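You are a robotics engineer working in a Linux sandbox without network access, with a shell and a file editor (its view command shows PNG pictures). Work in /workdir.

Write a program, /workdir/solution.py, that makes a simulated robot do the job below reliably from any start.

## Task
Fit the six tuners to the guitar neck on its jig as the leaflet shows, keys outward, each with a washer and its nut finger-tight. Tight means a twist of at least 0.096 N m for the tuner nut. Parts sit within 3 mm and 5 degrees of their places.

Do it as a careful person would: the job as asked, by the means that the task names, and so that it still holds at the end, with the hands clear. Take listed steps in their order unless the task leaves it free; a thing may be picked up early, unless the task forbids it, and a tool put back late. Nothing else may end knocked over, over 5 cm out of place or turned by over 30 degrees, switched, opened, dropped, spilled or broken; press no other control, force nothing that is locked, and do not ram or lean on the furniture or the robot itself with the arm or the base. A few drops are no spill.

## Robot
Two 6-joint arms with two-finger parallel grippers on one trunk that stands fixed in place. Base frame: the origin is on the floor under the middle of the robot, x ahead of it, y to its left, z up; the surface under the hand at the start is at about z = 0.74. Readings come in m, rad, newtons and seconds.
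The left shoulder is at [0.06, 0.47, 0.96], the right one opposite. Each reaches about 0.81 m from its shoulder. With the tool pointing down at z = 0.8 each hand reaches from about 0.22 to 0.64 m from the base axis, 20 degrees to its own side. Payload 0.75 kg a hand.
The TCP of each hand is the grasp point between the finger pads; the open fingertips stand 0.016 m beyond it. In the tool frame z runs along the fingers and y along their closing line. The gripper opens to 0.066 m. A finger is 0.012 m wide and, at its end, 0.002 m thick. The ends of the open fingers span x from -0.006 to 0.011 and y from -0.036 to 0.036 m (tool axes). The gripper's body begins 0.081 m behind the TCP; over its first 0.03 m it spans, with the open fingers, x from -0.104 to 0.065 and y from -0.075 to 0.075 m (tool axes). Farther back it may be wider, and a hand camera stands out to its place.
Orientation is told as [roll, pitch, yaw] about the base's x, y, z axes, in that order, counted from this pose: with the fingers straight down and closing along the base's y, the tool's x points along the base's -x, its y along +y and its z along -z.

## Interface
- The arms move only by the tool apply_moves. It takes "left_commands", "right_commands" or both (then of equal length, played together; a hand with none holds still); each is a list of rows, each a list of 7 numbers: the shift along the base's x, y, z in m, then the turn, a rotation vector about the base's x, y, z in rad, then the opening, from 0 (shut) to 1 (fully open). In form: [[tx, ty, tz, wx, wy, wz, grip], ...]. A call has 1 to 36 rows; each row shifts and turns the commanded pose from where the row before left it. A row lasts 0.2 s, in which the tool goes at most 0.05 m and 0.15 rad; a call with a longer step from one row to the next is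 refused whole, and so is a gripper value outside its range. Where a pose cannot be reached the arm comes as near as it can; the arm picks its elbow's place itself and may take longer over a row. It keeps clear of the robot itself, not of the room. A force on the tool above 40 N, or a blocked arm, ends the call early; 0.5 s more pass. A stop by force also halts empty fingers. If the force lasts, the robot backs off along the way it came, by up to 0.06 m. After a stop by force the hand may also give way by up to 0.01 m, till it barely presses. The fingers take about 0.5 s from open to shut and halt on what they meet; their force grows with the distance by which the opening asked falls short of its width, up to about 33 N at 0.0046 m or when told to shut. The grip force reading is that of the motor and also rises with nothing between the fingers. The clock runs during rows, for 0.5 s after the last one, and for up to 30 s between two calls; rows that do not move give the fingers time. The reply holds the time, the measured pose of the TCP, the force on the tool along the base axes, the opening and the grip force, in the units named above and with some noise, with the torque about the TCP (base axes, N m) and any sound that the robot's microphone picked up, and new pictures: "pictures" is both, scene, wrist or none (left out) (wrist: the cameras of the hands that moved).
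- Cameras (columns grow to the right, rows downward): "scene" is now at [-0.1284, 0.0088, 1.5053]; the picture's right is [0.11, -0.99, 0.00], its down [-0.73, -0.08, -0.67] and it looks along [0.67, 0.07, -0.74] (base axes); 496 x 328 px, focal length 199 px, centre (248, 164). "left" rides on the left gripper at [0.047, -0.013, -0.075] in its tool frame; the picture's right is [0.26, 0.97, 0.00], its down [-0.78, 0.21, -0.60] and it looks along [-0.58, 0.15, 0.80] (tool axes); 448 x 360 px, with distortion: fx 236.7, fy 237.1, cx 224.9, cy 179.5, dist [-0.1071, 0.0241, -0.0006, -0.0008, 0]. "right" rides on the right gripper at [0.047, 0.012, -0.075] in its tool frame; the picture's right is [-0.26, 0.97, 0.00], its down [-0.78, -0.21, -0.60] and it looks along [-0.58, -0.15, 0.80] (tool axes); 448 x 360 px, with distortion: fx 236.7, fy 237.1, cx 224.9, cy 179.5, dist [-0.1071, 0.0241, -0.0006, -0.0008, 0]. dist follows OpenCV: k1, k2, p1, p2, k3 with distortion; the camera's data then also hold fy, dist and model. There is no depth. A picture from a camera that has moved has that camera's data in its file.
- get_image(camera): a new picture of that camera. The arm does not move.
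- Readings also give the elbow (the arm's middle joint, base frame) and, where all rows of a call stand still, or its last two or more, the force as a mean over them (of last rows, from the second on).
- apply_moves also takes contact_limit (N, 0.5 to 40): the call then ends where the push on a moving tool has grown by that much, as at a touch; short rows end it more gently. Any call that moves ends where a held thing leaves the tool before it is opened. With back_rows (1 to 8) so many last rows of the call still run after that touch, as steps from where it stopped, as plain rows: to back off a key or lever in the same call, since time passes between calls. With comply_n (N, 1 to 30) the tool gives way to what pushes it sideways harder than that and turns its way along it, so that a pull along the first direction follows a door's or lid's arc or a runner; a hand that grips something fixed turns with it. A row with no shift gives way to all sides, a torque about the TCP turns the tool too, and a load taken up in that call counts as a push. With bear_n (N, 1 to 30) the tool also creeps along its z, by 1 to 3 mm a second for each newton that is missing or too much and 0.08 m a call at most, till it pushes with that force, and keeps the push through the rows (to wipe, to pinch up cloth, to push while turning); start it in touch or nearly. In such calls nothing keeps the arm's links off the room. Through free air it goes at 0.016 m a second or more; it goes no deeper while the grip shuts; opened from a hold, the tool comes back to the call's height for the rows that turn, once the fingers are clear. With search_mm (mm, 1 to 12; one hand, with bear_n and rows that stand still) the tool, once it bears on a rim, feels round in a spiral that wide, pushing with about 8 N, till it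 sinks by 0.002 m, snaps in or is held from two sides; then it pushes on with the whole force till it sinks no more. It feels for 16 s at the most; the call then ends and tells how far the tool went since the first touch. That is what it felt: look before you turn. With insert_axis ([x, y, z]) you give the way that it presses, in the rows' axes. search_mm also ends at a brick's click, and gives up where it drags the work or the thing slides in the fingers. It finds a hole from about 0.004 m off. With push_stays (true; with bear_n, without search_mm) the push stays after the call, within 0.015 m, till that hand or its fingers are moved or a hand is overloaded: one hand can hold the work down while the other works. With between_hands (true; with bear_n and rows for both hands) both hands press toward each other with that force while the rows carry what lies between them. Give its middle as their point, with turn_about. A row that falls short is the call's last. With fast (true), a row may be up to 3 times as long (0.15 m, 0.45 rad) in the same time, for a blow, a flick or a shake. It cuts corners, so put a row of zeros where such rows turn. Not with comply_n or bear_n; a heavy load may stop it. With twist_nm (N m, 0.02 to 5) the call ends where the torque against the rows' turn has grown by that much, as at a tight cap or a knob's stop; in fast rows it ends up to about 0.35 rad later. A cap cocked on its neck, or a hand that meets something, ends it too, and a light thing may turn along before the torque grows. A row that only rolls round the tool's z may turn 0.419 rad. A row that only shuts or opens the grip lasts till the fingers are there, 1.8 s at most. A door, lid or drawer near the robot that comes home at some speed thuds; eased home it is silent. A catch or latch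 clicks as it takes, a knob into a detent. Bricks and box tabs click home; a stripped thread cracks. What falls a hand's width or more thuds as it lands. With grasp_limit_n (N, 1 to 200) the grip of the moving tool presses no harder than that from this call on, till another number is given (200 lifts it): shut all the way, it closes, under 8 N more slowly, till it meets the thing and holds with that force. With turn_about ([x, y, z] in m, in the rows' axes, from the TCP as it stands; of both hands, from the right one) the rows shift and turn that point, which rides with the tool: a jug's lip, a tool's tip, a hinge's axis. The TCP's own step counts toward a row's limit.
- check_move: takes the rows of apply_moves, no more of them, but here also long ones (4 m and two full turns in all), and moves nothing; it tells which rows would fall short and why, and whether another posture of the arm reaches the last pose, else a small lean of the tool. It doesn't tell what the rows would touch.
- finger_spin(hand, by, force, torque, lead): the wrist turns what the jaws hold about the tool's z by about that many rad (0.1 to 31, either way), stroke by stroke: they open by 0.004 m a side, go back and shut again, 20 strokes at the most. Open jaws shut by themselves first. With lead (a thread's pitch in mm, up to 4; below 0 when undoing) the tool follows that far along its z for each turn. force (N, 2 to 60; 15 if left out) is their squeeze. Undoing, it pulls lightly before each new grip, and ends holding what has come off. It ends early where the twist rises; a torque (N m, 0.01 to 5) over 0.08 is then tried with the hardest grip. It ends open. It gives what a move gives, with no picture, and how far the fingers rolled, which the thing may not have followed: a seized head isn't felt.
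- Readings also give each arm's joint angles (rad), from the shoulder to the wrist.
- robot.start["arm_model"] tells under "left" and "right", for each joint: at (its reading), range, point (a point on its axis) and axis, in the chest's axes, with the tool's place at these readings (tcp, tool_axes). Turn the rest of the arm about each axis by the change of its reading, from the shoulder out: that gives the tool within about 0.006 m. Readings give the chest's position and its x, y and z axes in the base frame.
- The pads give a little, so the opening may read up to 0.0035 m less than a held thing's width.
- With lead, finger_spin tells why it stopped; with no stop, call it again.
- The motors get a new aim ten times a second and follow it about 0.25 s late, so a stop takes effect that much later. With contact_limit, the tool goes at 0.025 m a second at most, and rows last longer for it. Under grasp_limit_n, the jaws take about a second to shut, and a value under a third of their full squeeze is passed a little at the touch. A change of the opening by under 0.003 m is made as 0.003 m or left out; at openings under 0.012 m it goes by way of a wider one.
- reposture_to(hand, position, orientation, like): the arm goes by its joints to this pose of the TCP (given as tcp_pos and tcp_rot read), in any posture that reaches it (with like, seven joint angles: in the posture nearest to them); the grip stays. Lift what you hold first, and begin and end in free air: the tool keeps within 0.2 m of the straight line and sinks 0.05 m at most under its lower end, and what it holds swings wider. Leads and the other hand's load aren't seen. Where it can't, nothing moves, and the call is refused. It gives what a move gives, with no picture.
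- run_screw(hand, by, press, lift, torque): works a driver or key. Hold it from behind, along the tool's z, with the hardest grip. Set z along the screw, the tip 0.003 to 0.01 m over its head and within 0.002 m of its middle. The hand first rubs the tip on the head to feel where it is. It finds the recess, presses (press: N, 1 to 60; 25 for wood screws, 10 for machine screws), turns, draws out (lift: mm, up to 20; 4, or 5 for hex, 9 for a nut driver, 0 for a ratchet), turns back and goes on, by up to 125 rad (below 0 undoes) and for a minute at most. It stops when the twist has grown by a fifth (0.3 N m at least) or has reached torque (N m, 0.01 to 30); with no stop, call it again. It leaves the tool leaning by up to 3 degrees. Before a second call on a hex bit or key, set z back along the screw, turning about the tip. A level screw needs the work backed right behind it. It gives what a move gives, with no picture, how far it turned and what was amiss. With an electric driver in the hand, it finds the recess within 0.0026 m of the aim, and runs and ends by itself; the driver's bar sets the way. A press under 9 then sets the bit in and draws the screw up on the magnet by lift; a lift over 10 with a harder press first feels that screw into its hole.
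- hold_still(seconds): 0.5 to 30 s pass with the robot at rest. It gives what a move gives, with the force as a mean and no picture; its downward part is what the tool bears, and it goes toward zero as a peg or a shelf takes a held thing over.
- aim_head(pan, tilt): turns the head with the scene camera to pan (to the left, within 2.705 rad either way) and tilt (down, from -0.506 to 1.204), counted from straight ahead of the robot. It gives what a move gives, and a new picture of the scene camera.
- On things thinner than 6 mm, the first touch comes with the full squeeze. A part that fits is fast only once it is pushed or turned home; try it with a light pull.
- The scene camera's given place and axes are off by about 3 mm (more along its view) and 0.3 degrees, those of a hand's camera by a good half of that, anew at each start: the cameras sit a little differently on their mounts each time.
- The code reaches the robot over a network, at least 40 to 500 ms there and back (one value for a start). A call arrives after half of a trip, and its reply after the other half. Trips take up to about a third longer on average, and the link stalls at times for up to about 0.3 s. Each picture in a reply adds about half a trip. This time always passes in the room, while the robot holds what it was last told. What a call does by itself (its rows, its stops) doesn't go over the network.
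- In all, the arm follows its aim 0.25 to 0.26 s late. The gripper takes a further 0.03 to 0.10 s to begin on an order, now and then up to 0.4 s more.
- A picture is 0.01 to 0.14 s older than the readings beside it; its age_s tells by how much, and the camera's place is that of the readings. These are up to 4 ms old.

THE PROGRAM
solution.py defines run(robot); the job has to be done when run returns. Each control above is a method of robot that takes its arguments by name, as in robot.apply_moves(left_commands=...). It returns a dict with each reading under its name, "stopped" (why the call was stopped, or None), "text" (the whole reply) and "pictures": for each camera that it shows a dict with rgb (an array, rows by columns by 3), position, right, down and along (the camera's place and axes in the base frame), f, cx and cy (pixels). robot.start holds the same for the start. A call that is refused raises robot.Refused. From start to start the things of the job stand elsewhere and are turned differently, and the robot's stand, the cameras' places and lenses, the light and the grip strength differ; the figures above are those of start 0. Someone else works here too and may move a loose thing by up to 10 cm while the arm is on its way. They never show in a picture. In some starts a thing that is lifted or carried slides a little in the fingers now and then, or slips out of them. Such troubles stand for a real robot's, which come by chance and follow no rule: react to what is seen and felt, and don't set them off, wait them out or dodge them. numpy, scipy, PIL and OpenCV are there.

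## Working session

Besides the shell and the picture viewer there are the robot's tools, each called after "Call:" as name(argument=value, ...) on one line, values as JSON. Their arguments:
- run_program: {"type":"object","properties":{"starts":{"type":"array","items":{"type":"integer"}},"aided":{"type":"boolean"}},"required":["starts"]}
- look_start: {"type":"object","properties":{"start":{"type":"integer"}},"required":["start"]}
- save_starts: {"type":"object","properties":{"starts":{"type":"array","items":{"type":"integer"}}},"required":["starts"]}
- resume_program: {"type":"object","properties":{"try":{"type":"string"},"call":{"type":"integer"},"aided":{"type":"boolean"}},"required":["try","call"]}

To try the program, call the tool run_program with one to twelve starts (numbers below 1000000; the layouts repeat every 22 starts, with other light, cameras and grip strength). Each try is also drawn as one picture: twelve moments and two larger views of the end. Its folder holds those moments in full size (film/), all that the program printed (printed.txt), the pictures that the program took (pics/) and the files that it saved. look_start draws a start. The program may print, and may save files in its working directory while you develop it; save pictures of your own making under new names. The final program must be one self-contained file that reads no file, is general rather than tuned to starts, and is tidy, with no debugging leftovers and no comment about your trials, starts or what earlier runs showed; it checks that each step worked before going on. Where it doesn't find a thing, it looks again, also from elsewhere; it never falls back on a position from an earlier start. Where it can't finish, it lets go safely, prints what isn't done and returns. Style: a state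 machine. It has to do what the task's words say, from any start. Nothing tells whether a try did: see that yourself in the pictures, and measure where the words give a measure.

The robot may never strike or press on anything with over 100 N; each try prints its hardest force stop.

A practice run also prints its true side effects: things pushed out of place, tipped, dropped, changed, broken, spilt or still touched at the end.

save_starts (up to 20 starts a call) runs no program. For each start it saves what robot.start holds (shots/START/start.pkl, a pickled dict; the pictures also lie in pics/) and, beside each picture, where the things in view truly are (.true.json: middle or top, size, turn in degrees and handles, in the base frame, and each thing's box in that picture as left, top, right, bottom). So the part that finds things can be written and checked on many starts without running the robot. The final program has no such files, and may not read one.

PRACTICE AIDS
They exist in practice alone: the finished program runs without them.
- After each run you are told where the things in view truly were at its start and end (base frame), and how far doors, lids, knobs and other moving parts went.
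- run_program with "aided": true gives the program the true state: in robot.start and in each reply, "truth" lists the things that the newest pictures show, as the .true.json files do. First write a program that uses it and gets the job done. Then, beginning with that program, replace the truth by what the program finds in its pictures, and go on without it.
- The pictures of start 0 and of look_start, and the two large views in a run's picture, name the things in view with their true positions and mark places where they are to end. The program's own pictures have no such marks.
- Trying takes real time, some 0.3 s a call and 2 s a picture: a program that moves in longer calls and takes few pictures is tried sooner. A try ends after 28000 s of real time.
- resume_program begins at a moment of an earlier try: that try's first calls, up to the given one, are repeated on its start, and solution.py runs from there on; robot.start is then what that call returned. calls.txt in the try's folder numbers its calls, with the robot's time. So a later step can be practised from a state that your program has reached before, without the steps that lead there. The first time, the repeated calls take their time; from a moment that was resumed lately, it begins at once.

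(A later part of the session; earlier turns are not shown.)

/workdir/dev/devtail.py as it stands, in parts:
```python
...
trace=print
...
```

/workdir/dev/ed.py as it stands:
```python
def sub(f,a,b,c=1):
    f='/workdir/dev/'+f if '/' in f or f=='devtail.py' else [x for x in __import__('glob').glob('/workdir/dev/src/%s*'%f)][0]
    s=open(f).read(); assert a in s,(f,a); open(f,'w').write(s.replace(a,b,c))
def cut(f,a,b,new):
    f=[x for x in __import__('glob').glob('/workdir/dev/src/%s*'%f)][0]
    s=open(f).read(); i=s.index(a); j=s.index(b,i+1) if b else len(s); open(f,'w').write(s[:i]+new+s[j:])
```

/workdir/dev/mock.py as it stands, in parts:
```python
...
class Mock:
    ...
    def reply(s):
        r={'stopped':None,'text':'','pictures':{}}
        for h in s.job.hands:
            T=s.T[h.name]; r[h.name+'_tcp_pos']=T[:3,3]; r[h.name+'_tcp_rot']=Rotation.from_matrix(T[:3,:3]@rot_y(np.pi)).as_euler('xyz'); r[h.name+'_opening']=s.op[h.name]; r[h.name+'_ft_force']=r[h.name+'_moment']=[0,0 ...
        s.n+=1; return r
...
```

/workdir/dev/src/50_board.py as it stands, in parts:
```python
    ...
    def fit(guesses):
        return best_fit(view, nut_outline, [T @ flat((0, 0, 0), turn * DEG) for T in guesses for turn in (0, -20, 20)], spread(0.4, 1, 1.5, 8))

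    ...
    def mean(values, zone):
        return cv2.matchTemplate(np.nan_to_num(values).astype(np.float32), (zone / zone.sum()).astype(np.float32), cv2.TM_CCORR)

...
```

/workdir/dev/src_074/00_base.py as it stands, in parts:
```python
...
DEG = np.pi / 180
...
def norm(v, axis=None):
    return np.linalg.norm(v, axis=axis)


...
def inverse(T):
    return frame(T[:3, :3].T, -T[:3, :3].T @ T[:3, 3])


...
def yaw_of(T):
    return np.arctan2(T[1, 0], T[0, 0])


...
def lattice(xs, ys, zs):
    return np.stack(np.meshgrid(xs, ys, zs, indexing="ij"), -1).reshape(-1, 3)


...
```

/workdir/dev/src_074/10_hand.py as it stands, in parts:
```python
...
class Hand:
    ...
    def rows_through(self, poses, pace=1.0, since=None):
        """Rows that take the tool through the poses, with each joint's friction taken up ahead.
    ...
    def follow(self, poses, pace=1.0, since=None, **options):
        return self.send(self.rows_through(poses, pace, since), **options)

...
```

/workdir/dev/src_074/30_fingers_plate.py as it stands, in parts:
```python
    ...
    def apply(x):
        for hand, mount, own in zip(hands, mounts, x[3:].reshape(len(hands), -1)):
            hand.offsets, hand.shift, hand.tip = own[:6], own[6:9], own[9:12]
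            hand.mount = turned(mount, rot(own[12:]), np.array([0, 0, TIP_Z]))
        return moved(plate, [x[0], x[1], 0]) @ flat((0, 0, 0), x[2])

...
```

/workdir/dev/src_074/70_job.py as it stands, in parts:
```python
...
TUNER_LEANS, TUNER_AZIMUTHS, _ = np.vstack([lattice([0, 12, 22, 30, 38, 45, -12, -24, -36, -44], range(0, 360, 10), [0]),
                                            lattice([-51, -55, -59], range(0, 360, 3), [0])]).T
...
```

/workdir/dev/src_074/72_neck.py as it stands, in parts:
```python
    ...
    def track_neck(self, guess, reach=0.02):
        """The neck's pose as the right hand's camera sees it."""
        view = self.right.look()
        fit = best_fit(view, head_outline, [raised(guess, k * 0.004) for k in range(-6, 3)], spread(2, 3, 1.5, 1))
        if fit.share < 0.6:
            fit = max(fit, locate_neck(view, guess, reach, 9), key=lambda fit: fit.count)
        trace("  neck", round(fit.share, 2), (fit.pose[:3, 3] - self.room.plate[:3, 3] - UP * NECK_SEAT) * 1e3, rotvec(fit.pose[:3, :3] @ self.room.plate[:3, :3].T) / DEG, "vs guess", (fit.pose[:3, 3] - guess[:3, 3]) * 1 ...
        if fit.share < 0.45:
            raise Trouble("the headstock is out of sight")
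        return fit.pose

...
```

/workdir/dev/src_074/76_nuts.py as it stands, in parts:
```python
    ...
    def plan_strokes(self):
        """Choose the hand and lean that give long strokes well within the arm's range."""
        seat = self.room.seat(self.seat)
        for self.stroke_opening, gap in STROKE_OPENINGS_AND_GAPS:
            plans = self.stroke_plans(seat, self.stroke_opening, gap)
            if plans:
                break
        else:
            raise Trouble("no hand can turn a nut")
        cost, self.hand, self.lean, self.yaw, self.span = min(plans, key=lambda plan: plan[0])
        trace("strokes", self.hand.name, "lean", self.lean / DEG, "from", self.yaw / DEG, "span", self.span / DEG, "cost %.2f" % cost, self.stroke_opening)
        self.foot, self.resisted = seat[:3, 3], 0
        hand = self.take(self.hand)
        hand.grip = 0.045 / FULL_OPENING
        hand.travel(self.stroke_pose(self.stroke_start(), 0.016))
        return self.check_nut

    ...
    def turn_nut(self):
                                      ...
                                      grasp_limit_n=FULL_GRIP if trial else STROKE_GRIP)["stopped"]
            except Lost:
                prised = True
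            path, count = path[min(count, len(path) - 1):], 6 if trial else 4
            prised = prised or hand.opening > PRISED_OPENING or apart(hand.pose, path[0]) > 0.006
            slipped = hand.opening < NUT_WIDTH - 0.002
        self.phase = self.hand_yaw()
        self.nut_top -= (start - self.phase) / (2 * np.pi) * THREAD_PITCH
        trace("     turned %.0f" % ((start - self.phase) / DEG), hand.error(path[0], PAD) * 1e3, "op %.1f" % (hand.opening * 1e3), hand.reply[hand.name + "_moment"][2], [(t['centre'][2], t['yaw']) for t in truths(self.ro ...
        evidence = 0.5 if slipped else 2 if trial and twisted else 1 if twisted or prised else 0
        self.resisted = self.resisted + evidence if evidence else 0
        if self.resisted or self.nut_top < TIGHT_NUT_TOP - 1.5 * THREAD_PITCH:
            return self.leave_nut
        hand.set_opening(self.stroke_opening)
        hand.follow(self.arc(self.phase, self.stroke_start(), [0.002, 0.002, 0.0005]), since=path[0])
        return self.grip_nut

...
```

```bash
cd /workdir/dev; sed -n 55,125p src/30*; echo ------; sed -n 1,16p src/70*; sed -n 190,212p src/70*; echo -----; sed -n 80,126p src/10*; cat final.py
```

```text
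def find_leaflet(scene, plate):
    """The middle of the leaflet's lower edge, with x pointing to its back."""
    return LEAFLET_PATTERN.search(scene, scene.blue, level(moved(plate, [0.17, 0.2, 0]), TABLE), np.array([0.11, 0.2]),
                                  np.arange(-25, 26, 2))


def fit_mount(hand, views):
    """The camera's place on the hand, from where the fingers show in its pictures."""
    view = views[0]
    view.rgb = np.sort([v.rgb for v in views], axis=0)[-2]
    view.hidden[:] = 0
    view.pose = hand.given_mount
    tries = [Fit(view, finger_outline, flat(shift), spread(6, 6, 0.15, 0.15), (12, 9, 6, 4, 2.5, 1.5))
             for shift in np.vstack([np.zeros(3), np.eye(3), -np.eye(3)]) * 0.003]
    fit = max(tries, key=lambda f: f.count)
    return inverse(fit.pose) @ hand.given_mount, fit.share


def calibrate(sightings, plate):
    """Solve for each arm's joint offsets and for the plate's pose.

    sightings: for each hand a list of (joints, the plate's pose in the camera frame).
    """
    hands = list(sightings)
    mounts = [hand.mount for hand in hands]
    prior = np.r_[[0.008, 0.008, 2 * DEG], np.tile(np.r_[[0.03, 0.015, 0.015, 0.08, 0.04, 0.04], [0.002] * 3,
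                                                         [0.3 * MM] * 3, [0.2 * DEG] * 3], len(hands))]

    def apply(x):
        for hand, mount, own in zip(hands, mounts, x[3:].reshape(len(hands), -1)):
            hand.offsets, hand.shift, hand.tip = own[:6], own[6:9], own[9:12]
            hand.mount = turned(mount, rot(own[12:]), np.array([0, 0, TIP_Z]))
        return moved(plate, [x[0], x[1], 0]) @ flat((0, 0, 0), x[2])

    def misses(x):
        T, out = apply(x), []
        for hand in hands:
            for joints, seen in sightings[hand]:
                S = hand.pose_at(joints) @ hand.mount @ seen
                out += [(S[:3, 3] - T[:3, 3]) / (0.4 * MM), rotvec(S[:3, :3] @ T[:3, :3].T) / (0.15 * DEG)]
        return np.concatenate(out + [x / prior])

    solution = least_squares(misses, np.zeros(len(prior)), x_scale=prior, loss="soft_l1", f_scale=2)
    return apply(solution.x), np.sqrt(np.mean(solution.fun ** 2))


------
# ---------------------------------------------------------------- the job

SURVEY_SPOTS = [(0.3, -0.32), (0.5, -0.4), (0.65, -0.2), (0.28, -0.12), (0.61, -0.03), (0.42, 0.05), (0.58, 0.15), (0.68, -0.38),
                (0.68, -0.08), (0.24, -0.42), (0.22, -0.22), (0.22, -0.03), (0.42, -0.25), (0.42, -0.1), (0.55, -0.12),
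                (0.42, -0.52), (0.6, -0.52), (0.42, 0.22), (0.55, 0.05), (0.3, 0.12)]

TUNER_LEANS, TUNER_AZIMUTHS, _ = np.vstack([lattice([0, 12, 22, 30, 38, 45, -12, -24, -36, -44], range(0, 360, 10), [0]),
                                            lattice([-51, -55, -59], range(0, 360, 3), [0])]).T
TUNER_GRIPS = np.array([tool_at(UP * (0.025 if lean > -40 else 0.029), attitude(azimuth * DEG, lean * DEG),
                                PINCH + UP * (0 if lean > -40 else 0.003)) for lean, azimuth in zip(TUNER_LEANS, TUNER_AZIMUTHS)])
CARRYING_COST = 0.6 * (TUNER_LEANS / 45) ** 2
SEATING_COST = (CARRYING_COST + np.where(TUNER_LEANS < -24, np.inf, 1.2 * (TUNER_LEANS / 45) ** 2)
                + np.interp(np.abs(wrap(TUNER_AZIMUTHS, 360)), [0, 40, 70, 100, 135, 160], [4, 2.5, 0.6, 0, 0, 0.4]))
REGRIP_COST, LYING = 2.0, 50 * DEG
TIP_IN, DRAG_FORCE, DRAG_WEIGHT, SWAY_FORCE = 5 * DEG, 1.3, 1.8, 0.8

            poses = []
            for distance in (0.187, 0.24, 0.3):
                if len(poses) < 20:
                    poses += [T for _, _, T in self.viewpoints(hand, self.room.plate[:3, 3], distance) if T[2, 3] > 0.81]
            chosen = [max(poses, key=lambda T: hand.joints_for(T)[5])]
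            while len(chosen) < 6:
                chosen.append(max(poses, key=lambda T: min(angle_between(T, S) + 3 * norm(T[:3, 2] - S[:3, 2]) for S in chosen)))
            views, sightings[hand] = [], []
            for T in sorted(chosen, key=lambda T: hand.joints_for(T)[5]):
                hand.travel(T)
                views.append(hand.look())
                fit = locate_plate(views[-1], self.room.plate)
                if fit.share > 0.5:
                    sightings[hand].append((hand.joints, inverse(views[-1].pose) @ fit.pose))
            hand.mount, share = fit_mount(hand, views)
            trace(hand.name, len(sightings[hand]), "fingers", share)
        self.room.plate, misfit = calibrate(sightings, self.room.plate)
        trace("plate", self.room.plate[:3, 3] * 1e3, yaw_of(self.room.plate) / DEG, misfit)
        return self.survey

    def note_tuners(self, view):
        """Add the loose tuners that the picture shows to the list, or put their poses right."""
        room = self.room
-----
        return self.forward(q + slack + [0, -0.045 * span, 0, 0, 0, 0])

    def note(self, reply):
        R = Rotation.from_euler("xyz", reply[self.name + "_tcp_rot"]).as_matrix() @ rot_y(np.pi)
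        self.joints = self.backward(frame(R, reply[self.name + "_tcp_pos"]))
        self.opening = reply[self.name + "_opening"]
        self.reply = reply
        return reply

    def send(self, rows, **options):
        rows = np.array(rows, float)
        rows[:, :6] = np.diff(np.round(np.cumsum(rows[:, :6], 0), 4), axis=0, prepend=0)
        for first in range(0, len(rows), 36):
            chunk = rows[first:first + 36].tolist()
            reply = self.note(self.robot.apply_moves(**{self.name + "_commands": chunk}, **options))
            if reply["stopped"]:
                self.slack = np.zeros(6)
                if "left the tool" in reply["stopped"]:
                    raise Lost("a part slipped out of the fingers")
                if "torque grew" not in reply["stopped"]:
                    raise Trouble("the hand met something")
                break
        return reply

    def rows_through(self, poses, pace=1.0, since=None):
        """Rows that take the tool through the poses, with each joint's friction taken up ahead.

        While something holds the tool back, the rows must go on from the pose last asked for, `since`.
        """
        q, rows = self.joints if since is None else self.joints_for(since), []
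        aim = self.aim_for(q, self.slack)
        for T in poses:
            target = self.joints_for(T)
            limit = self.friction(target) * 0.9
            self.slack = np.clip(self.slack + 6 * (target - q), -limit, limit)
            new = self.aim_for(target, self.slack)
            shift, turn = new[:3, 3] - aim[:3, 3], rotvec(new[:3, :3] @ aim[:3, :3].T)
            parts = int(max(norm(shift) / (0.045 * pace), norm(turn) / (0.145 * pace))) + 1
            rows += [[*shift / parts, *turn / parts, self.grip]] * parts
            q, aim = target, new
        return rows

    def follow(self, poses, pace=1.0, since=None, **options):
        return self.send(self.rows_through(poses, pace, since), **options)

    def go(self, goal, step=0.02, **options):
        """Go to the goal in a straight line."""
import ast,glob,re
text='\n'.join(open(f).read().strip('\n')+'\n' for f in sorted(glob.glob('/workdir/dev/src/*.py')))
tree=ast.parse(text); drop=set()
for node in ast.walk(tree):
    if isinstance(node,ast.Expr) and isinstance(node.value,ast.Call) and getattr(node.value.func,'id','')=='trace':
        drop|=set(range(node.lineno,node.end_lineno+1))
lines=[l for i,l in enumerate(text.split('\n'),1) if i not in drop and l.strip()!='n = self.robot.n']
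text='\n'.join(lines)
text=re.sub(r'\n+(# -{60,})',r'\n\n\n\1',text)
text=re.sub(r'\n+(    # -{50,})',r'\n\n\1',text)
text=re.sub(r'\n+\n((?:def|class) )',r'\n\n\n\1',text)
text=re.sub(r'(# -{60,}[^\n]*(?:\n#[^\n]*)*)\n\n\n',r'\1\n\n',text)
open('/workdir/solution.py','w').write(text.strip('\n')+'\n')
tree=ast.parse(text)
loads={n.id for n in ast.walk(tree) if isinstance(n,ast.Name) and isinstance(n.ctx,ast.Load)}
attrs={n.attr for n in ast.walk(tree) if isinstance(n,ast.Attribute) and isinstance(n.ctx,ast.Load)}
stored=set()
for n in ast.walk(tree):
    if isinstance(n,ast.FunctionDef):
        L={m.id for m in ast.walk(n) if isinstance(m,ast.Name) and isinstance(m.ctx,ast.Load)}
        S={m.id for m in ast.walk(n) if isinstance(m,ast.Name) and isinstance(m.ctx,ast.Store)}|{a.arg for a in n.args.args}
        if S-L-{'_','self'}: print('unused local',n.name,S-L-{'_','self'})
        if n.name not in loads|attrs and not n.name.startswith('__'): print('unused def',n.name)
    if isinstance(n,ast.Name) and isinstance(n.ctx,ast.Store): stored.add(n.id)
    if isinstance(n,(ast.FunctionDef,ast.ClassDef)): stored.add(n.name)
    if isinstance(n,ast.arg): stored.add(n.arg)
    if isinstance(n,ast.alias): stored.add((n.asname or n.name)); 
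    if isinstance(n,ast.alias) and (n.asname or n.name) not in loads: print('unused import',n.name)
    if isinstance(n,ast.ExceptHandler) and n.name: stored.add(n.name)
    if isinstance(n,ast.Attribute) and isinstance(n.ctx,ast.Store) and n.attr not in attrs: print('unused attr',n.attr)
for n in tree.body:
    if isinstance(n,ast.Assign):
        for m in ast.walk(n):
            if isinstance(m,ast.Name) and isinstance(m.ctx,ast.Store) and m.id not in loads: print('unused global',m.id)
import builtins
print('undefined',loads-stored-set(dir(builtins)))
print(len(text.split('\n')),'lines; longest',sorted(map(len,text.split('\n')))[-5:],[w for w in ('trace','truth','robot.n\n','open(') if w in text])
```

```bash
cd /workdir/dev; cat > p.py <<'EOF'
from ed import *
sub('30',"    return inverse(fit.pose) @ hand.given_mount, fit.share\n","    return inverse(fit.pose) @ hand.given_mount\n")
sub('30',"    return apply(solution.x), np.sqrt(np.mean(solution.fun ** 2))\n","    return apply(solution.x)\n")
sub('70',"hand.mount, share = fit_mount","hand.mount = fit_mount")
sub('70','trace(hand.name, len(sightings[hand]), "fingers", share)','trace(hand.name, len(sightings[hand]))')
sub('70',"self.room.plate, misfit = calibrate","self.room.plate = calibrate")
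sub('70',"yaw_of(self.room.plate) / DEG, misfit)","yaw_of(self.room.plate) / DEG)")
sub('76',"        cost, self.hand, self.lean","        _, self.hand, self.lean")
sub('76',', "cost %.2f" % cost, self.stroke_opening',', self.stroke_opening')
sub('76',' hand.reply[hand.name + "_moment"][2],','')
sub('72',', self.left.reply["left_ft_force"])',')')
sub('10',"        self.reply = reply\n","")
sub('10',"def rows_through(self, poses, pace=1.0, since=None)","def rows_through(self, poses, since=None)")
sub('10',"norm(shift) / (0.045 * pace), norm(turn) / (0.145 * pace)","norm(shift) / 0.045, norm(turn) / 0.145")
sub('10',"def follow(self, poses, pace=1.0, since=None, **options)","def follow(self, poses, since=None, **options)")
sub('10',"self.rows_through(poses, pace, since)","self.rows_through(poses, since)")
sub('70',"""TUNER_LEANS, TUNER_AZIMUTHS, _ = np.vstack([lattice([0, 12, 22, 30, 38, 45, -12, -24, -36, -44], range(0, 360, 10), [0]),
                                            lattice([-51, -55, -59], range(0, 360, 3), [0])]).T
""","""TUNER_LEANS, TUNER_AZIMUTHS = np.vstack([lattice([0, 12, 22, 30, 38, 45, -12, -24, -36, -44], range(0, 360, 10), [0]),
                                         lattice([-51, -55, -59], range(0, 360, 3), [0])]).T[:2]
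""")
EOF
python3 p.py; grep -n "rows_through(\|follow(" src/* | cut -c1-200; grep -n "\.reply" src/*; python3 final.py; cat src/90*; python3 -c "import sys; sys.path.insert(0,'/workdir'); import solution; print(solution.TUNER_LEANS.shape)"
```

```text
src/10_hand.py:103:    def rows_through(self, poses, since=None):
src/10_hand.py:121:    def follow(self, poses, since=None, **options):
src/10_hand.py:122:        return self.send(self.rows_through(poses, since), **options)
src/10_hand.py:126:        return self.follow(between(self.pose, goal, step) or [goal], **options)
src/10_hand.py:162:        return self.follow(poses, **options)
src/71_tuners.py:210:        hand.follow([moved(T, push) for T in between(hand.pose, upright, 0.0008)])
src/71_tuners.py:212:        hand.follow([moved(upright, -hand.error(upright, foot))], since=moved(upright, push))
src/76_nuts.py:73:        hand.follow(self.arc(self.hand_yaw(), self.stroke_start(), [0.016, 0.006]))
src/76_nuts.py:118:                twisted = hand.follow(path[1:count + 1], since=path[0], twist_nm=TIGHT_TWIST if trial else SNUG_TWIST,
src/76_nuts.py:133:        hand.follow(self.arc(self.phase, self.stroke_start(), [0.002, 0.002, 0.0005]), since=path[0])
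unused def run
undefined set()
2493 lines; longest [141, 142, 143, 149, 150] []

def run(robot):
    job = Job(robot)
    state = job.find_things
    while state:
        state = job.step(state)
(720,)
```

Call:
run_program(starts=[176,177,178,179,180,181,182,183,184,185,186,187])

```text
start 176: the program ran to its end; ended at 1204 s after 689 calls; force stops 0; side effects: none; picture: runs/075_start176/film.png
truly, at the start (base frame, m): guitar neck middle [0.379, 0.163, 0.754], turned -88.0 degrees; tuner middle [0.489, -0.468, 0.762], turned -85.0 degrees; fibre washer middle [0.582, -0.269, 0.761], turned -91.0 degrees; tuner middle [0.569, -0.462, 0.762], turned 33.0 degrees; fibre washer middle [0.616, -0.27, 0.761], turned -91.0 degrees; tuner middle [0.502, -0.208, 0.762], turned -17.0 degrees; fibre washer middle [0.65, -0.271, 0.761], turned -91.0 degrees; tuner middle [0.483, -0.285, 0.762], turned 69.0 degrees; fibre washer middle [0.581, -0.303, 0.761], turned -91.0 degrees; tuner middle [0.4, -0.276, 0.762], turned 143.0 degrees; fibre washer middle [0.615, -0.304, 0.761], turned -91.0 degrees; tuner middle [0.72, -0.256, 0.762], turned 58.0 degrees; fibre washer middle [0.649, -0.305, 0.761], turned -91.0 degrees; tuner nut middle [0.58, -0.337, 0.763], turned -91.0 degrees; tuner nut middle [0.614, -0.338, 0.763], turned -91.0 degrees; tuner nut middle [0.648, -0.339, 0.763], turned -91.0 degrees
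truly, at the end (base frame, m): guitar neck middle [0.542, 0.147, 0.778], turned -90.0 degrees; tuner middle [0.582, -0.084, 0.774], turned 90.0 degrees; tuner middle [0.504, -0.084, 0.774], turned -90.0 degrees; tuner middle [0.503, -0.046, 0.774], turned -90.0 degrees; tuner middle [0.582, -0.046, 0.774], turned 90.0 degrees; tuner nut middle [0.613, -0.372, 0.763], turned -91.0 degrees; tuner nut middle [0.647, -0.373, 0.763], turned -91.0 degrees; peg board middle [0.614, -0.321, 0.752], turned -91.0 degrees
Not finished: a washer is lost, and look_again was tried too often. Still to be done: 0 tuners into their pockets, 5 washers, 6 nuts.

start 177: the program ran to its end; ended at 3061 s after 1962 calls; force stops 0; side effects: none; picture: runs/075_start177/film.png
truly, at the start (base frame, m): guitar neck middle [0.348, 0.151, 0.754], turned -93.0 degrees; tuner middle [0.695, -0.251, 0.762], turned 125.0 degrees; fibre washer middle [0.533, -0.182, 0.761], turned -91.0 degrees; tuner middle [0.307, -0.289, 0.762], turned 9.0 degrees; fibre washer middle [0.567, -0.183, 0.761], turned -91.0 degrees; tuner middle [0.409, -0.438, 0.762], turned 70.0 degrees; fibre washer middle [0.601, -0.184, 0.761], turned -91.0 degrees; tuner middle [0.365, -0.317, 0.762], turned 168.0 degrees; fibre washer middle [0.532, -0.216, 0.761], turned -91.0 degrees; tuner middle [0.434, -0.366, 0.762], turned -119.0 degrees; fibre washer middle [0.566, -0.217, 0.761], turned -91.0 degrees; tuner middle [0.588, -0.389, 0.762], turned 11.0 degrees; fibre washer middle [0.6, -0.218, 0.761], turned -91.0 degrees; tuner nut middle [0.531, -0.25, 0.763], turned -91.0 degrees; tuner nut middle [0.565, -0.251, 0.763], turned -91.0 degrees; tuner nut middle [0.599, -0.252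, 0.763], turned -91.0 degrees
truly, at the end (base frame, m): guitar neck middle [0.493, 0.197, 0.778], turned -90.0 degrees; tuner middle [0.454, -0.072, 0.774], turned -91.0 degrees; fibre washer middle [0.468, -0.034, 0.779], turned -79.0 degrees; tuner middle [0.454, 0.004, 0.774], turned -91.0 degrees; fibre washer middle [0.468, 0.004, 0.779], turned -18.0 degrees; tuner middle [0.454, -0.034, 0.774], turned -91.0 degrees; fibre washer middle [0.518, 0.004, 0.779], turned -13.0 degrees; tuner middle [0.532, 0.004, 0.774], turned 89.0 degrees; fibre washer middle [0.518, -0.072, 0.779], turned -89.0 degrees; tuner middle [0.533, -0.034, 0.774], turned 89.0 degrees; fibre washer middle [0.468, -0.072, 0.779], turned -113.0 degrees; tuner middle [0.533, -0.072, 0.774], turned 89.0 degrees; fibre washer middle [0.518, -0.034, 0.779], turned -147.0 degrees; tuner nut middle [0.468, -0.034, 0.783], turned -88.0 degrees; tuner nut middle [0.468, 0.004, 0.783], turned -46.0 degrees; tuner nut middle [0.518, 0.004, 0.783], turned -48.0 degrees

start 178: the program ran to its end; ended at 1681 s after 871 calls; force stops 0; side effects: none; picture: runs/075_start178/film.png
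truly, at the start (base frame, m): guitar neck middle [0.283, 0.322, 0.754], turned -92.0 degrees; tuner middle [0.403, -0.177, 0.762], turned 25.0 degrees; tuner middle [0.564, -0.24, 0.762], turned -36.0 degrees; tuner middle [0.282, -0.197, 0.762], turned -92.0 degrees; tuner middle [0.386, -0.044, 0.762], turned -172.0 degrees; tuner middle [0.301, -0.072, 0.762], turned -109.0 degrees; tuner middle [0.681, -0.141, 0.762], turned 30.0 degrees; tuner leaflet middle [0.648, 0.236, 0.873], turned -79.0 degrees
truly, at the end (base frame, m): guitar neck middle [0.444, 0.346, 0.778], turned -90.0 degrees; tuner middle [0.403, 0.116, 0.774], turned -90.0 degrees; fibre washer middle [0.467, 0.154, 0.779], turned -178.0 degrees; tuner middle [0.482, 0.078, 0.774], turned 90.0 degrees; fibre washer middle [0.417, 0.154, 0.783], turned -177.0 degrees; tuner middle [0.482, 0.116, 0.774], turned 90.0 degrees; fibre washer middle [0.554, -0.034, 0.761], turned -91.0 degrees; tuner middle [0.403, 0.154, 0.774], turned -90.0 degrees; fibre washer middle [0.486, -0.067, 0.761], turned -91.0 degrees; tuner middle [0.482, 0.154, 0.774], turned 89.0 degrees; fibre washer middle [0.52, -0.067, 0.761], turned -91.0 degrees; tuner middle [0.403, 0.078, 0.774], turned -90.0 degrees
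Not finished: it did not work, and check_washer was tried too often. Still to be done: 0 tuners into their pockets, 4 washers, 6 nuts.

start 179: the program ran to its end; ended at 3059 s after 2058 calls; force stops 0; side effects: none; picture: runs/075_start179/film.png
truly, at the start (base frame, m): guitar neck middle [0.329, 0.247, 0.754], turned -87.0 degrees; tuner middle [0.5, -0.215, 0.762], turned -131.0 degrees; fibre washer middle [0.624, -0.213, 0.761], turned -119.0 degrees; tuner middle [0.37, -0.218, 0.762], turned -21.0 degrees; fibre washer middle [0.654, -0.229, 0.761], turned -119.0 degrees; tuner middle [0.341, -0.141, 0.762], turned 159.0 degrees; fibre washer middle [0.683, -0.246, 0.761], turned -119.0 degrees; tuner middle [0.393, -0.29, 0.762], turned -32.0 degrees; fibre washer middle [0.607, -0.243, 0.761], turned -119.0 degrees; tuner middle [0.483, -0.365, 0.762], turned -168.0 degrees; fibre washer middle [0.637, -0.259, 0.761], turned -119.0 degrees; tuner middle [0.422, -0.395, 0.762], turned -156.0 degrees; fibre washer middle [0.667, -0.276, 0.761], turned -119.0 degrees; tuner nut middle [0.591, -0.272, 0.763], turned -119.0 degrees; tuner nut middle [0.621, -0.289, 0.763], turned -119.0 degrees; tuner nut middle [0.65, -0.305, 0.763], turned -119.0 degrees
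truly, at the end (base frame, m): guitar neck middle [0.494, 0.197, 0.778], turned -90.0 degrees; tuner middle [0.453, -0.072, 0.774], turned -91.0 degrees; fibre washer middle [0.518, -0.034, 0.779], turned -113.0 degrees; tuner middle [0.453, 0.004, 0.774], turned -91.0 degrees; fibre washer middle [0.518, -0.072, 0.779], turned -56.0 degrees; tuner middle [0.532, 0.004, 0.774], turned 90.0 degrees; fibre washer middle [0.518, 0.004, 0.779], turned -80.0 degrees; tuner middle [0.453, -0.034, 0.774], turned -91.0 degrees; fibre washer middle [0.468, -0.072, 0.779], turned -95.0 degrees; tuner middle [0.533, -0.072, 0.774], turned 90.0 degrees; fibre washer middle [0.468, -0.034, 0.779], turned -74.0 degrees; tuner middle [0.533, -0.034, 0.774], turned 90.0 degrees; fibre washer middle [0.468, 0.004, 0.779], turned -81.0 degrees; tuner nut middle [0.468, -0.034, 0.783], turned -139.0 degrees; tuner nut middle [0.518, -0.072, 0.783], turned -131.0 degrees; tuner nut middle [0.518, 0.004, 0.783], turned -50.0 degrees

start 180: the program ran to its end; ended at 3001 s after 1719 calls; force stops 0; side effects: none; picture: runs/075_start180/film.png
truly, at the start (base frame, m): guitar neck middle [0.251, 0.173, 0.754], turned -85.0 degrees; tuner middle [0.454, -0.382, 0.762], turned 163.0 degrees; fibre washer middle [0.549, -0.213, 0.761], turned -88.0 degrees; tuner middle [0.3, -0.424, 0.762], turned -160.0 degrees; tuner middle [0.401, -0.323, 0.762], turned -20.0 degrees; tuner middle [0.587, -0.394, 0.762], turned 135.0 degrees; fibre washer middle [0.549, -0.247, 0.761], turned -88.0 degrees; tuner middle [0.43, -0.228, 0.762], turned -70.0 degrees; fibre washer middle [0.583, -0.246, 0.761], turned -88.0 degrees; tuner middle [0.263, -0.235, 0.762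], turned 71.0 degrees; fibre washer middle [0.617, -0.245, 0.761], turned -88.0 degrees; tuner nut middle [0.55, -0.281, 0.763], turned -88.0 degrees; tuner nut middle [0.584, -0.28, 0.763], turned -88.0 degrees; tuner nut middle [0.618, -0.279, 0.763], turned -88.0 degrees; tuner nut middle [0.551, -0.315, 0.763], turned -88.0 degrees; tuner nut middle [0.585, -0.314, 0.763], turned -88.0 degrees
truly, at the end (base frame, m): guitar neck middle [0.443, 0.146, 0.778], turned -90.0 degrees; tail block middle [0.408, 0.845, 0.76], turned 0.0 degrees; neck block middle [0.508, 0.84, 0.76], turned 0.0 degrees; short brace middle [0.358, 0.888, 0.745], turned 0.0 degrees; peg board middle [0.581, -0.264, 0.752], turned -88.0 degrees

start 181: the program ran to its end; ended at 2887 s after 1678 calls; force stops 0; side effects: none; picture: runs/075_start181/film.png
truly, at the start (base frame, m): guitar neck middle [0.292, 0.199, 0.754], turned -93.0 degrees; tuner middle [0.687, -0.204, 0.762], turned 50.0 degrees; fibre washer middle [0.483, -0.224, 0.761], turned -98.0 degrees; tuner middle [0.566, -0.026, 0.762], turned 162.0 degrees; fibre washer middle [0.517, -0.229, 0.761], turned -98.0 degrees; tuner middle [0.478, -0.448, 0.762], turned -65.0 degrees; fibre washer middle [0.55, -0.234, 0.761], turned -98.0 degrees; tuner middle [0.416, -0.462, 0.762], turned 158.0 degrees; fibre washer middle [0.478, -0.258, 0.761], turned -98.0 degrees; tuner middle [0.266, -0.191, 0.762], turned -96.0 degrees; fibre washer middle [0.512, -0.263, 0.761], turned -98.0 degrees; tuner middle [0.266, -0.324, 0.762], turned 155.0 degrees; fibre washer middle [0.546, -0.268, 0.761], turned -98.0 degrees; tuner nut middle [0.473, -0.292, 0.763], turned -98.0 degrees;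 tuner nut middle [0.507, -0.296, 0.763], turned -98.0 degrees; tuner nut middle [0.541, -0.301, 0.763], turned -98.0 degrees
truly, at the end (base frame, m): guitar neck middle [0.443, 0.147, 0.778], turned -90.0 degrees; tuner middle [0.403, -0.122, 0.774], turned -91.0 degrees; tuner middle [0.482, -0.047, 0.774], turned 89.0 degrees; tuner middle [0.404, -0.046, 0.774], turned -91.0 degrees; peg board middle [0.504, -0.278, 0.752], turned -99.0 degrees; tail block middle [0.408, 0.845, 0.76], turned 0.0 degrees; short brace middle [0.358, 0.888, 0.745], turned 0.0 degrees

start 182: the program ran to its end; ended at 2682 s after 955 calls; force stops 0; side effects: none; picture: runs/075_start182/film.png
truly, at the start (base frame, m): guitar neck middle [0.235, 0.384, 0.754], turned -90.0 degrees; fibre washer middle [0.455, -0.08, 0.761], turned -88.0 degrees; tuner middle [0.277, 0.006, 0.762], turned -173.0 degrees; fibre washer middle [0.489, -0.079, 0.761], turned -88.0 degrees; tuner middle [0.23, -0.174, 0.762], turned -79.0 degrees; fibre washer middle [0.523, -0.077, 0.761], turned -88.0 degrees; tuner middle [0.217, -0.278, 0.762], turned -74.0 degrees; fibre washer middle [0.456, -0.114, 0.761], turned -88.0 degrees; tuner middle [0.227, -0.095, 0.762], turned -86.0 degrees; fibre washer middle [0.49, -0.113, 0.761], turned -88.0 degrees; tuner middle [0.603, -0.084, 0.762], turned -3.0 degrees; fibre washer middle [0.524, -0.111, 0.761], turned -88.0 degrees; tuner nut middle [0.457, -0.148, 0.763], turned -88.0 degrees; tuner nut middle [0.491, -0.146, 0.763], turned -88.0 degrees; tuner nut middle [0.525, -0.145, 0.763], turned -88.0 degrees; tuner nut middle [0.459, -0.182, 0.763], turned -88.0 degrees
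truly, at the end (base frame, m): guitar neck middle [0.392, 0.346, 0.778], turned -90.0 degrees; tuner middle [0.353, 0.154, 0.774], turned -90.0 degrees; tuner middle [0.432, 0.154, 0.774], turned 90.0 degrees; tuner middle [0.354, 0.116, 0.774], turned -90.0 degrees; fibre washer middle [0.369, 0.078, 0.783], turned -75.0 degrees; tuner middle [0.432, 0.078, 0.774], turned 90.0 degrees; tuner middle [0.432, 0.116, 0.774], turned 90.0 degrees; tuner middle [0.354, 0.078, 0.774], turned -90.0 degrees; tuner leaflet middle [0.611, 0.325, 0.873], turned -74.0 degrees
Not finished: it did not work, and check_washer was tried too often. Still to be done: 0 tuners into their pockets, 6 washers, 6 nuts.

start 183: the program ran to its end; ended at 2257 s after 1118 calls; force stops 0; side effects: none; picture: runs/075_start183/film.png
truly, at the start (base frame, m): guitar neck middle [0.248, 0.327, 0.754], turned -87.0 degrees; tuner middle [0.549, -0.098, 0.762], turned -51.0 degrees; fibre washer middle [0.427, -0.203, 0.761], turned -97.0 degrees; tuner middle [0.401, -0.385, 0.762], turned 83.0 degrees; fibre washer middle [0.461, -0.207, 0.761], turned -97.0 degrees; tuner middle [0.337, -0.317, 0.762], turned -59.0 degrees; fibre washer middle [0.495, -0.211, 0.761], turned -97.0 degrees; tuner middle [0.335, -0.177, 0.762], turned 41.0 degrees; fibre washer middle [0.423, -0.237, 0.761], turned -97.0 degrees; tuner middle [0.64, -0.169, 0.762], turned 9.0 degrees; fibre washer middle [0.457, -0.241, 0.761], turned -97.0 degrees; tuner middle [0.282, -0.406, 0.762], turned -30.0 degrees; fibre washer middle [0.491, -0.245, 0.761], turned -97.0 degrees; tuner nut middle [0.419, -0.271, 0.763], turned -97.0 degrees; tuner nut middle [0.453, -0.275, 0.763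], turned -97.0 degrees; tuner nut middle [0.487, -0.279, 0.763], turned -97.0 degrees
truly, at the end (base frame, m): guitar neck middle [0.392, 0.197, 0.778], turned -90.0 degrees; tuner middle [0.353, -0.034, 0.774], turned -90.0 degrees; tuner middle [0.353, 0.004, 0.774], turned -90.0 degrees; tuner middle [0.354, -0.072, 0.774], turned -90.0 degrees; tuner nut middle [0.417, -0.271, 0.763], turned -95.0 degrees; tuner nut middle [0.414, -0.305, 0.763], turned -95.0 degrees; peg board middle [0.452, -0.257, 0.752], turned -95.0 degrees; tail block middle [0.358, 0.895, 0.76], turned 0.0 degrees; neck block middle [0.458, 0.89, 0.76], turned 0.0 degrees
Not finished: a part slipped out of the fingers, and check_washer was tried too often. Still to be done: 0 tuners into their pockets, 1 washers, 6 nuts.

start 184: the program ran to its end; ended at 3065 s after 1799 calls; force stops 0; side effects: none; picture: runs/075_start184/film.png
truly, at the start (base frame, m): guitar neck middle [0.299, 0.324, 0.754], turned -96.0 degrees; tuner middle [0.348, -0.123, 0.762], turned 106.0 degrees; fibre washer middle [0.465, -0.078, 0.761], turned -103.0 degrees; tuner middle [0.584, -0.285, 0.762], turned 88.0 degrees; fibre washer middle [0.498, -0.086, 0.761], turned -103.0 degrees; tuner middle [0.695, -0.068, 0.762], turned 129.0 degrees; fibre washer middle [0.531, -0.093, 0.761], turned -103.0 degrees; tuner middle [0.695, -0.192, 0.762], turned -46.0 degrees; fibre washer middle [0.457, -0.111, 0.761], turned -103.0 degrees; tuner middle [0.498, -0.271, 0.762], turned 42.0 degrees; fibre washer middle [0.49, -0.119, 0.761], turned -103.0 degrees; tuner middle [0.572, -0.009, 0.762], turned 30.0 degrees; fibre washer middle [0.523, -0.126, 0.761], turned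 -103.0 degrees; tuner nut middle [0.449, -0.144, 0.763], turned -103.0 degrees; tuner nut middle [0.482, -0.152, 0.763], turned -103.0 degrees; tuner nut middle [0.515, -0.16, 0.763], turned -103.0 degrees
truly, at the end (base frame, m): guitar neck middle [0.442, 0.297, 0.778], turned -90.0 degrees; tuner middle [0.482, 0.104, 0.774], turned 88.0 degrees; fibre washer middle [0.468, 0.104, 0.779], turned -168.0 degrees; tuner middle [0.482, 0.066, 0.774], turned 88.0 degrees; fibre washer middle [0.418, 0.104, 0.779], turned -5.0 degrees; fibre washer middle [0.468, 0.028, 0.779], turned -93.0 degrees; tuner middle [0.483, 0.028, 0.774], turned 89.0 degrees; tuner middle [0.404, 0.104, 0.774], turned -92.0 degrees; fibre washer middle [0.468, 0.066, 0.779], turned -111.0 degrees; tuner nut middle [0.418, 0.104, 0.783], turned -38.0 degrees; tuner nut middle [0.468, 0.104, 0.783], turned -51.0 degrees; tuner nut middle [0.468, 0.066, 0.783], turned -51.0 degrees
Not done: a nut has gone down too far, so its washer is missing.

start 185: the program ran to its end; ended at 3447 s after 1776 calls; force stops 0; side effects: none; picture: runs/075_start185/film.png
truly, at the start (base frame, m): guitar neck middle [0.304, 0.206, 0.754], turned -92.0 degrees; tuner middle [0.328, -0.352, 0.762], turned -112.0 degrees; tuner middle [0.604, -0.48, 0.762], turned -106.0 degrees; tuner middle [0.293, -0.224, 0.762], turned -79.0 degrees; tuner middle [0.564, 0.028, 0.762], turned 19.0 degrees; tuner middle [0.587, -0.088, 0.762], turned 60.0 degrees; tuner middle [0.395, -0.41, 0.762], turned -143.0 degrees; tuner leaflet middle [0.753, 0.041, 0.873], turned -85.0 degrees
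truly, at the end (base frame, m): guitar neck middle [0.443, 0.147, 0.778], turned -90.0 degrees; tuner middle [0.482, -0.047, 0.774], turned 88.0 degrees; fibre washer middle [0.469, -0.084, 0.779], turned -68.0 degrees; fibre washer middle [0.418, -0.046, 0.779], turned -37.0 degrees; peg board middle [0.564, -0.337, 0.752], turned -102.0 degrees; tail block middle [0.408, 0.845, 0.76], turned 0.0 degrees; short brace middle [0.358, 0.888, 0.745], turned 0.0 degrees

start 186: the program ran to its end; ended at 2916 s after 1519 calls; force stops 0; side effects: none; picture: runs/075_start186/film.png
truly, at the start (base frame, m): guitar neck middle [0.227, 0.4, 0.754], turned -87.0 degrees; tuner middle [0.496, 0.077, 0.762], turned -12.0 degrees; tuner middle [0.246, -0.141, 0.762], turned 138.0 degrees; tuner middle [0.354, -0.146, 0.762], turned -164.0 degrees; tuner middle [0.354, -0.214, 0.762], turned 136.0 degrees; tuner middle [0.242, -0.216, 0.762], turned -148.0 degrees; tuner middle [0.39, -0.052, 0.762], turned -136.0 degrees; tuner leaflet middle [0.658, 0.325, 0.873], turned -98.0 degrees
truly, at the end (base frame, m): guitar neck middle [0.393, 0.346, 0.778], turned -90.0 degrees; tuner middle [0.433, 0.153, 0.774], turned 88.0 degrees; fibre washer middle [0.418, 0.153, 0.779], turned -86.0 degrees; tuner middle [0.353, 0.078, 0.774], turned -91.0 degrees; fibre washer middle [0.368, 0.115, 0.779], turned -20.0 degrees; tuner middle [0.353, 0.116, 0.774], turned -91.0 degrees; tuner middle [0.433, 0.116, 0.774], turned 89.0 degrees; fibre washer middle [0.368, 0.154, 0.779], turned 12.0 degrees; tuner middle [0.354, 0.154, 0.774], turned -92.0 degrees; fibre washer middle [0.418, 0.115, 0.779], turned 0.0 degrees; tuner nut middle [0.418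, 0.116, 0.783], turned -95.0 degrees; tuner nut middle [0.368, 0.154, 0.783], turned -67.0 degrees; tuner nut middle [0.418, 0.154, 0.783], turned -135.0 degrees; tuner nut middle [0.368, 0.116, 0.783], turned -56.0 degrees; tuner leaflet middle [0.658, 0.325, 0.873], turned -98.0 degrees

start 187: the program ran to its end; ended at 3404 s after 1842 calls; force stops 1, the hardest at 40 N; side effects: none; picture: runs/075_start187/film.png
truly, at the start (base frame, m): guitar neck middle [0.245, 0.094, 0.754], turned -98.0 degrees; tuner middle [0.335, -0.425, 0.762], turned 178.0 degrees; fibre washer middle [0.429, -0.201, 0.761], turned -90.0 degrees; tuner middle [0.551, -0.128, 0.762], turned -134.0 degrees; fibre washer middle [0.463, -0.201, 0.761], turned -90.0 degrees; tuner middle [0.363, -0.215, 0.762], turned 15.0 degrees; fibre washer middle [0.497, -0.201, 0.761], turned -90.0 degrees; tuner middle [0.673, -0.192, 0.762], turned -118.0 degrees; fibre washer middle [0.429, -0.235, 0.761], turned -90.0 degrees; tuner middle [0.565, -0.288, 0.762], turned 39.0 degrees; fibre washer middle [0.463, -0.235, 0.761], turned -90.0 degrees; tuner middle [0.322, -0.356, 0.762], turned -79.0 degrees; fibre washer middle [0.497, -0.235, 0.761], turned -90.0 degrees; tuner nut middle [0.429, -0.269, 0.763], turned -90.0 degrees; tuner nut middle [0.463, -0.269, 0.763], turned -90.0 degrees; tuner nut middle [0.497, -0.269, 0.763], turned -90.0 degrees
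truly, at the end (base frame, m): guitar neck middle [0.394, 0.197, 0.778], turned -90.0 degrees; tuner middle [0.433, 0.003, 0.774], turned 89.0 degrees; fibre washer middle [0.368, 0.004, 0.779], turned 51.0 degrees; tuner middle [0.354, -0.034, 0.774], turned -90.0 degrees; fibre washer middle [0.418, -0.072, 0.779], turned 154.0 degrees; tuner middle [0.354, 0.004, 0.774], turned -92.0 degrees; fibre washer middle [0.368, -0.034, 0.779], turned 172.0 degrees; tuner middle [0.354, -0.072, 0.774], turned -90.0 degrees; fibre washer middle [0.418, -0.034, 0.779], turned 152.0 degrees; tuner middle [0.433, -0.035, 0.774], turned 88.0 degrees; fibre washer middle [0.418, 0.004, 0.779], turned 125.0 degrees; fibre washer middle [0.368, -0.072, 0.779], turned 154.0 degrees; tuner nut middle [0.418, -0.072, 0.783], turned 94.0 degrees; tuner nut middle [0.368, 0.004, 0.783], turned 23.0 degrees; tuner nut middle [0.368, -0.034, 0.783], turned 175.0 degrees; tuner nut middle [0.418, -0.034, 0.783], turned 138.0 degrees
```

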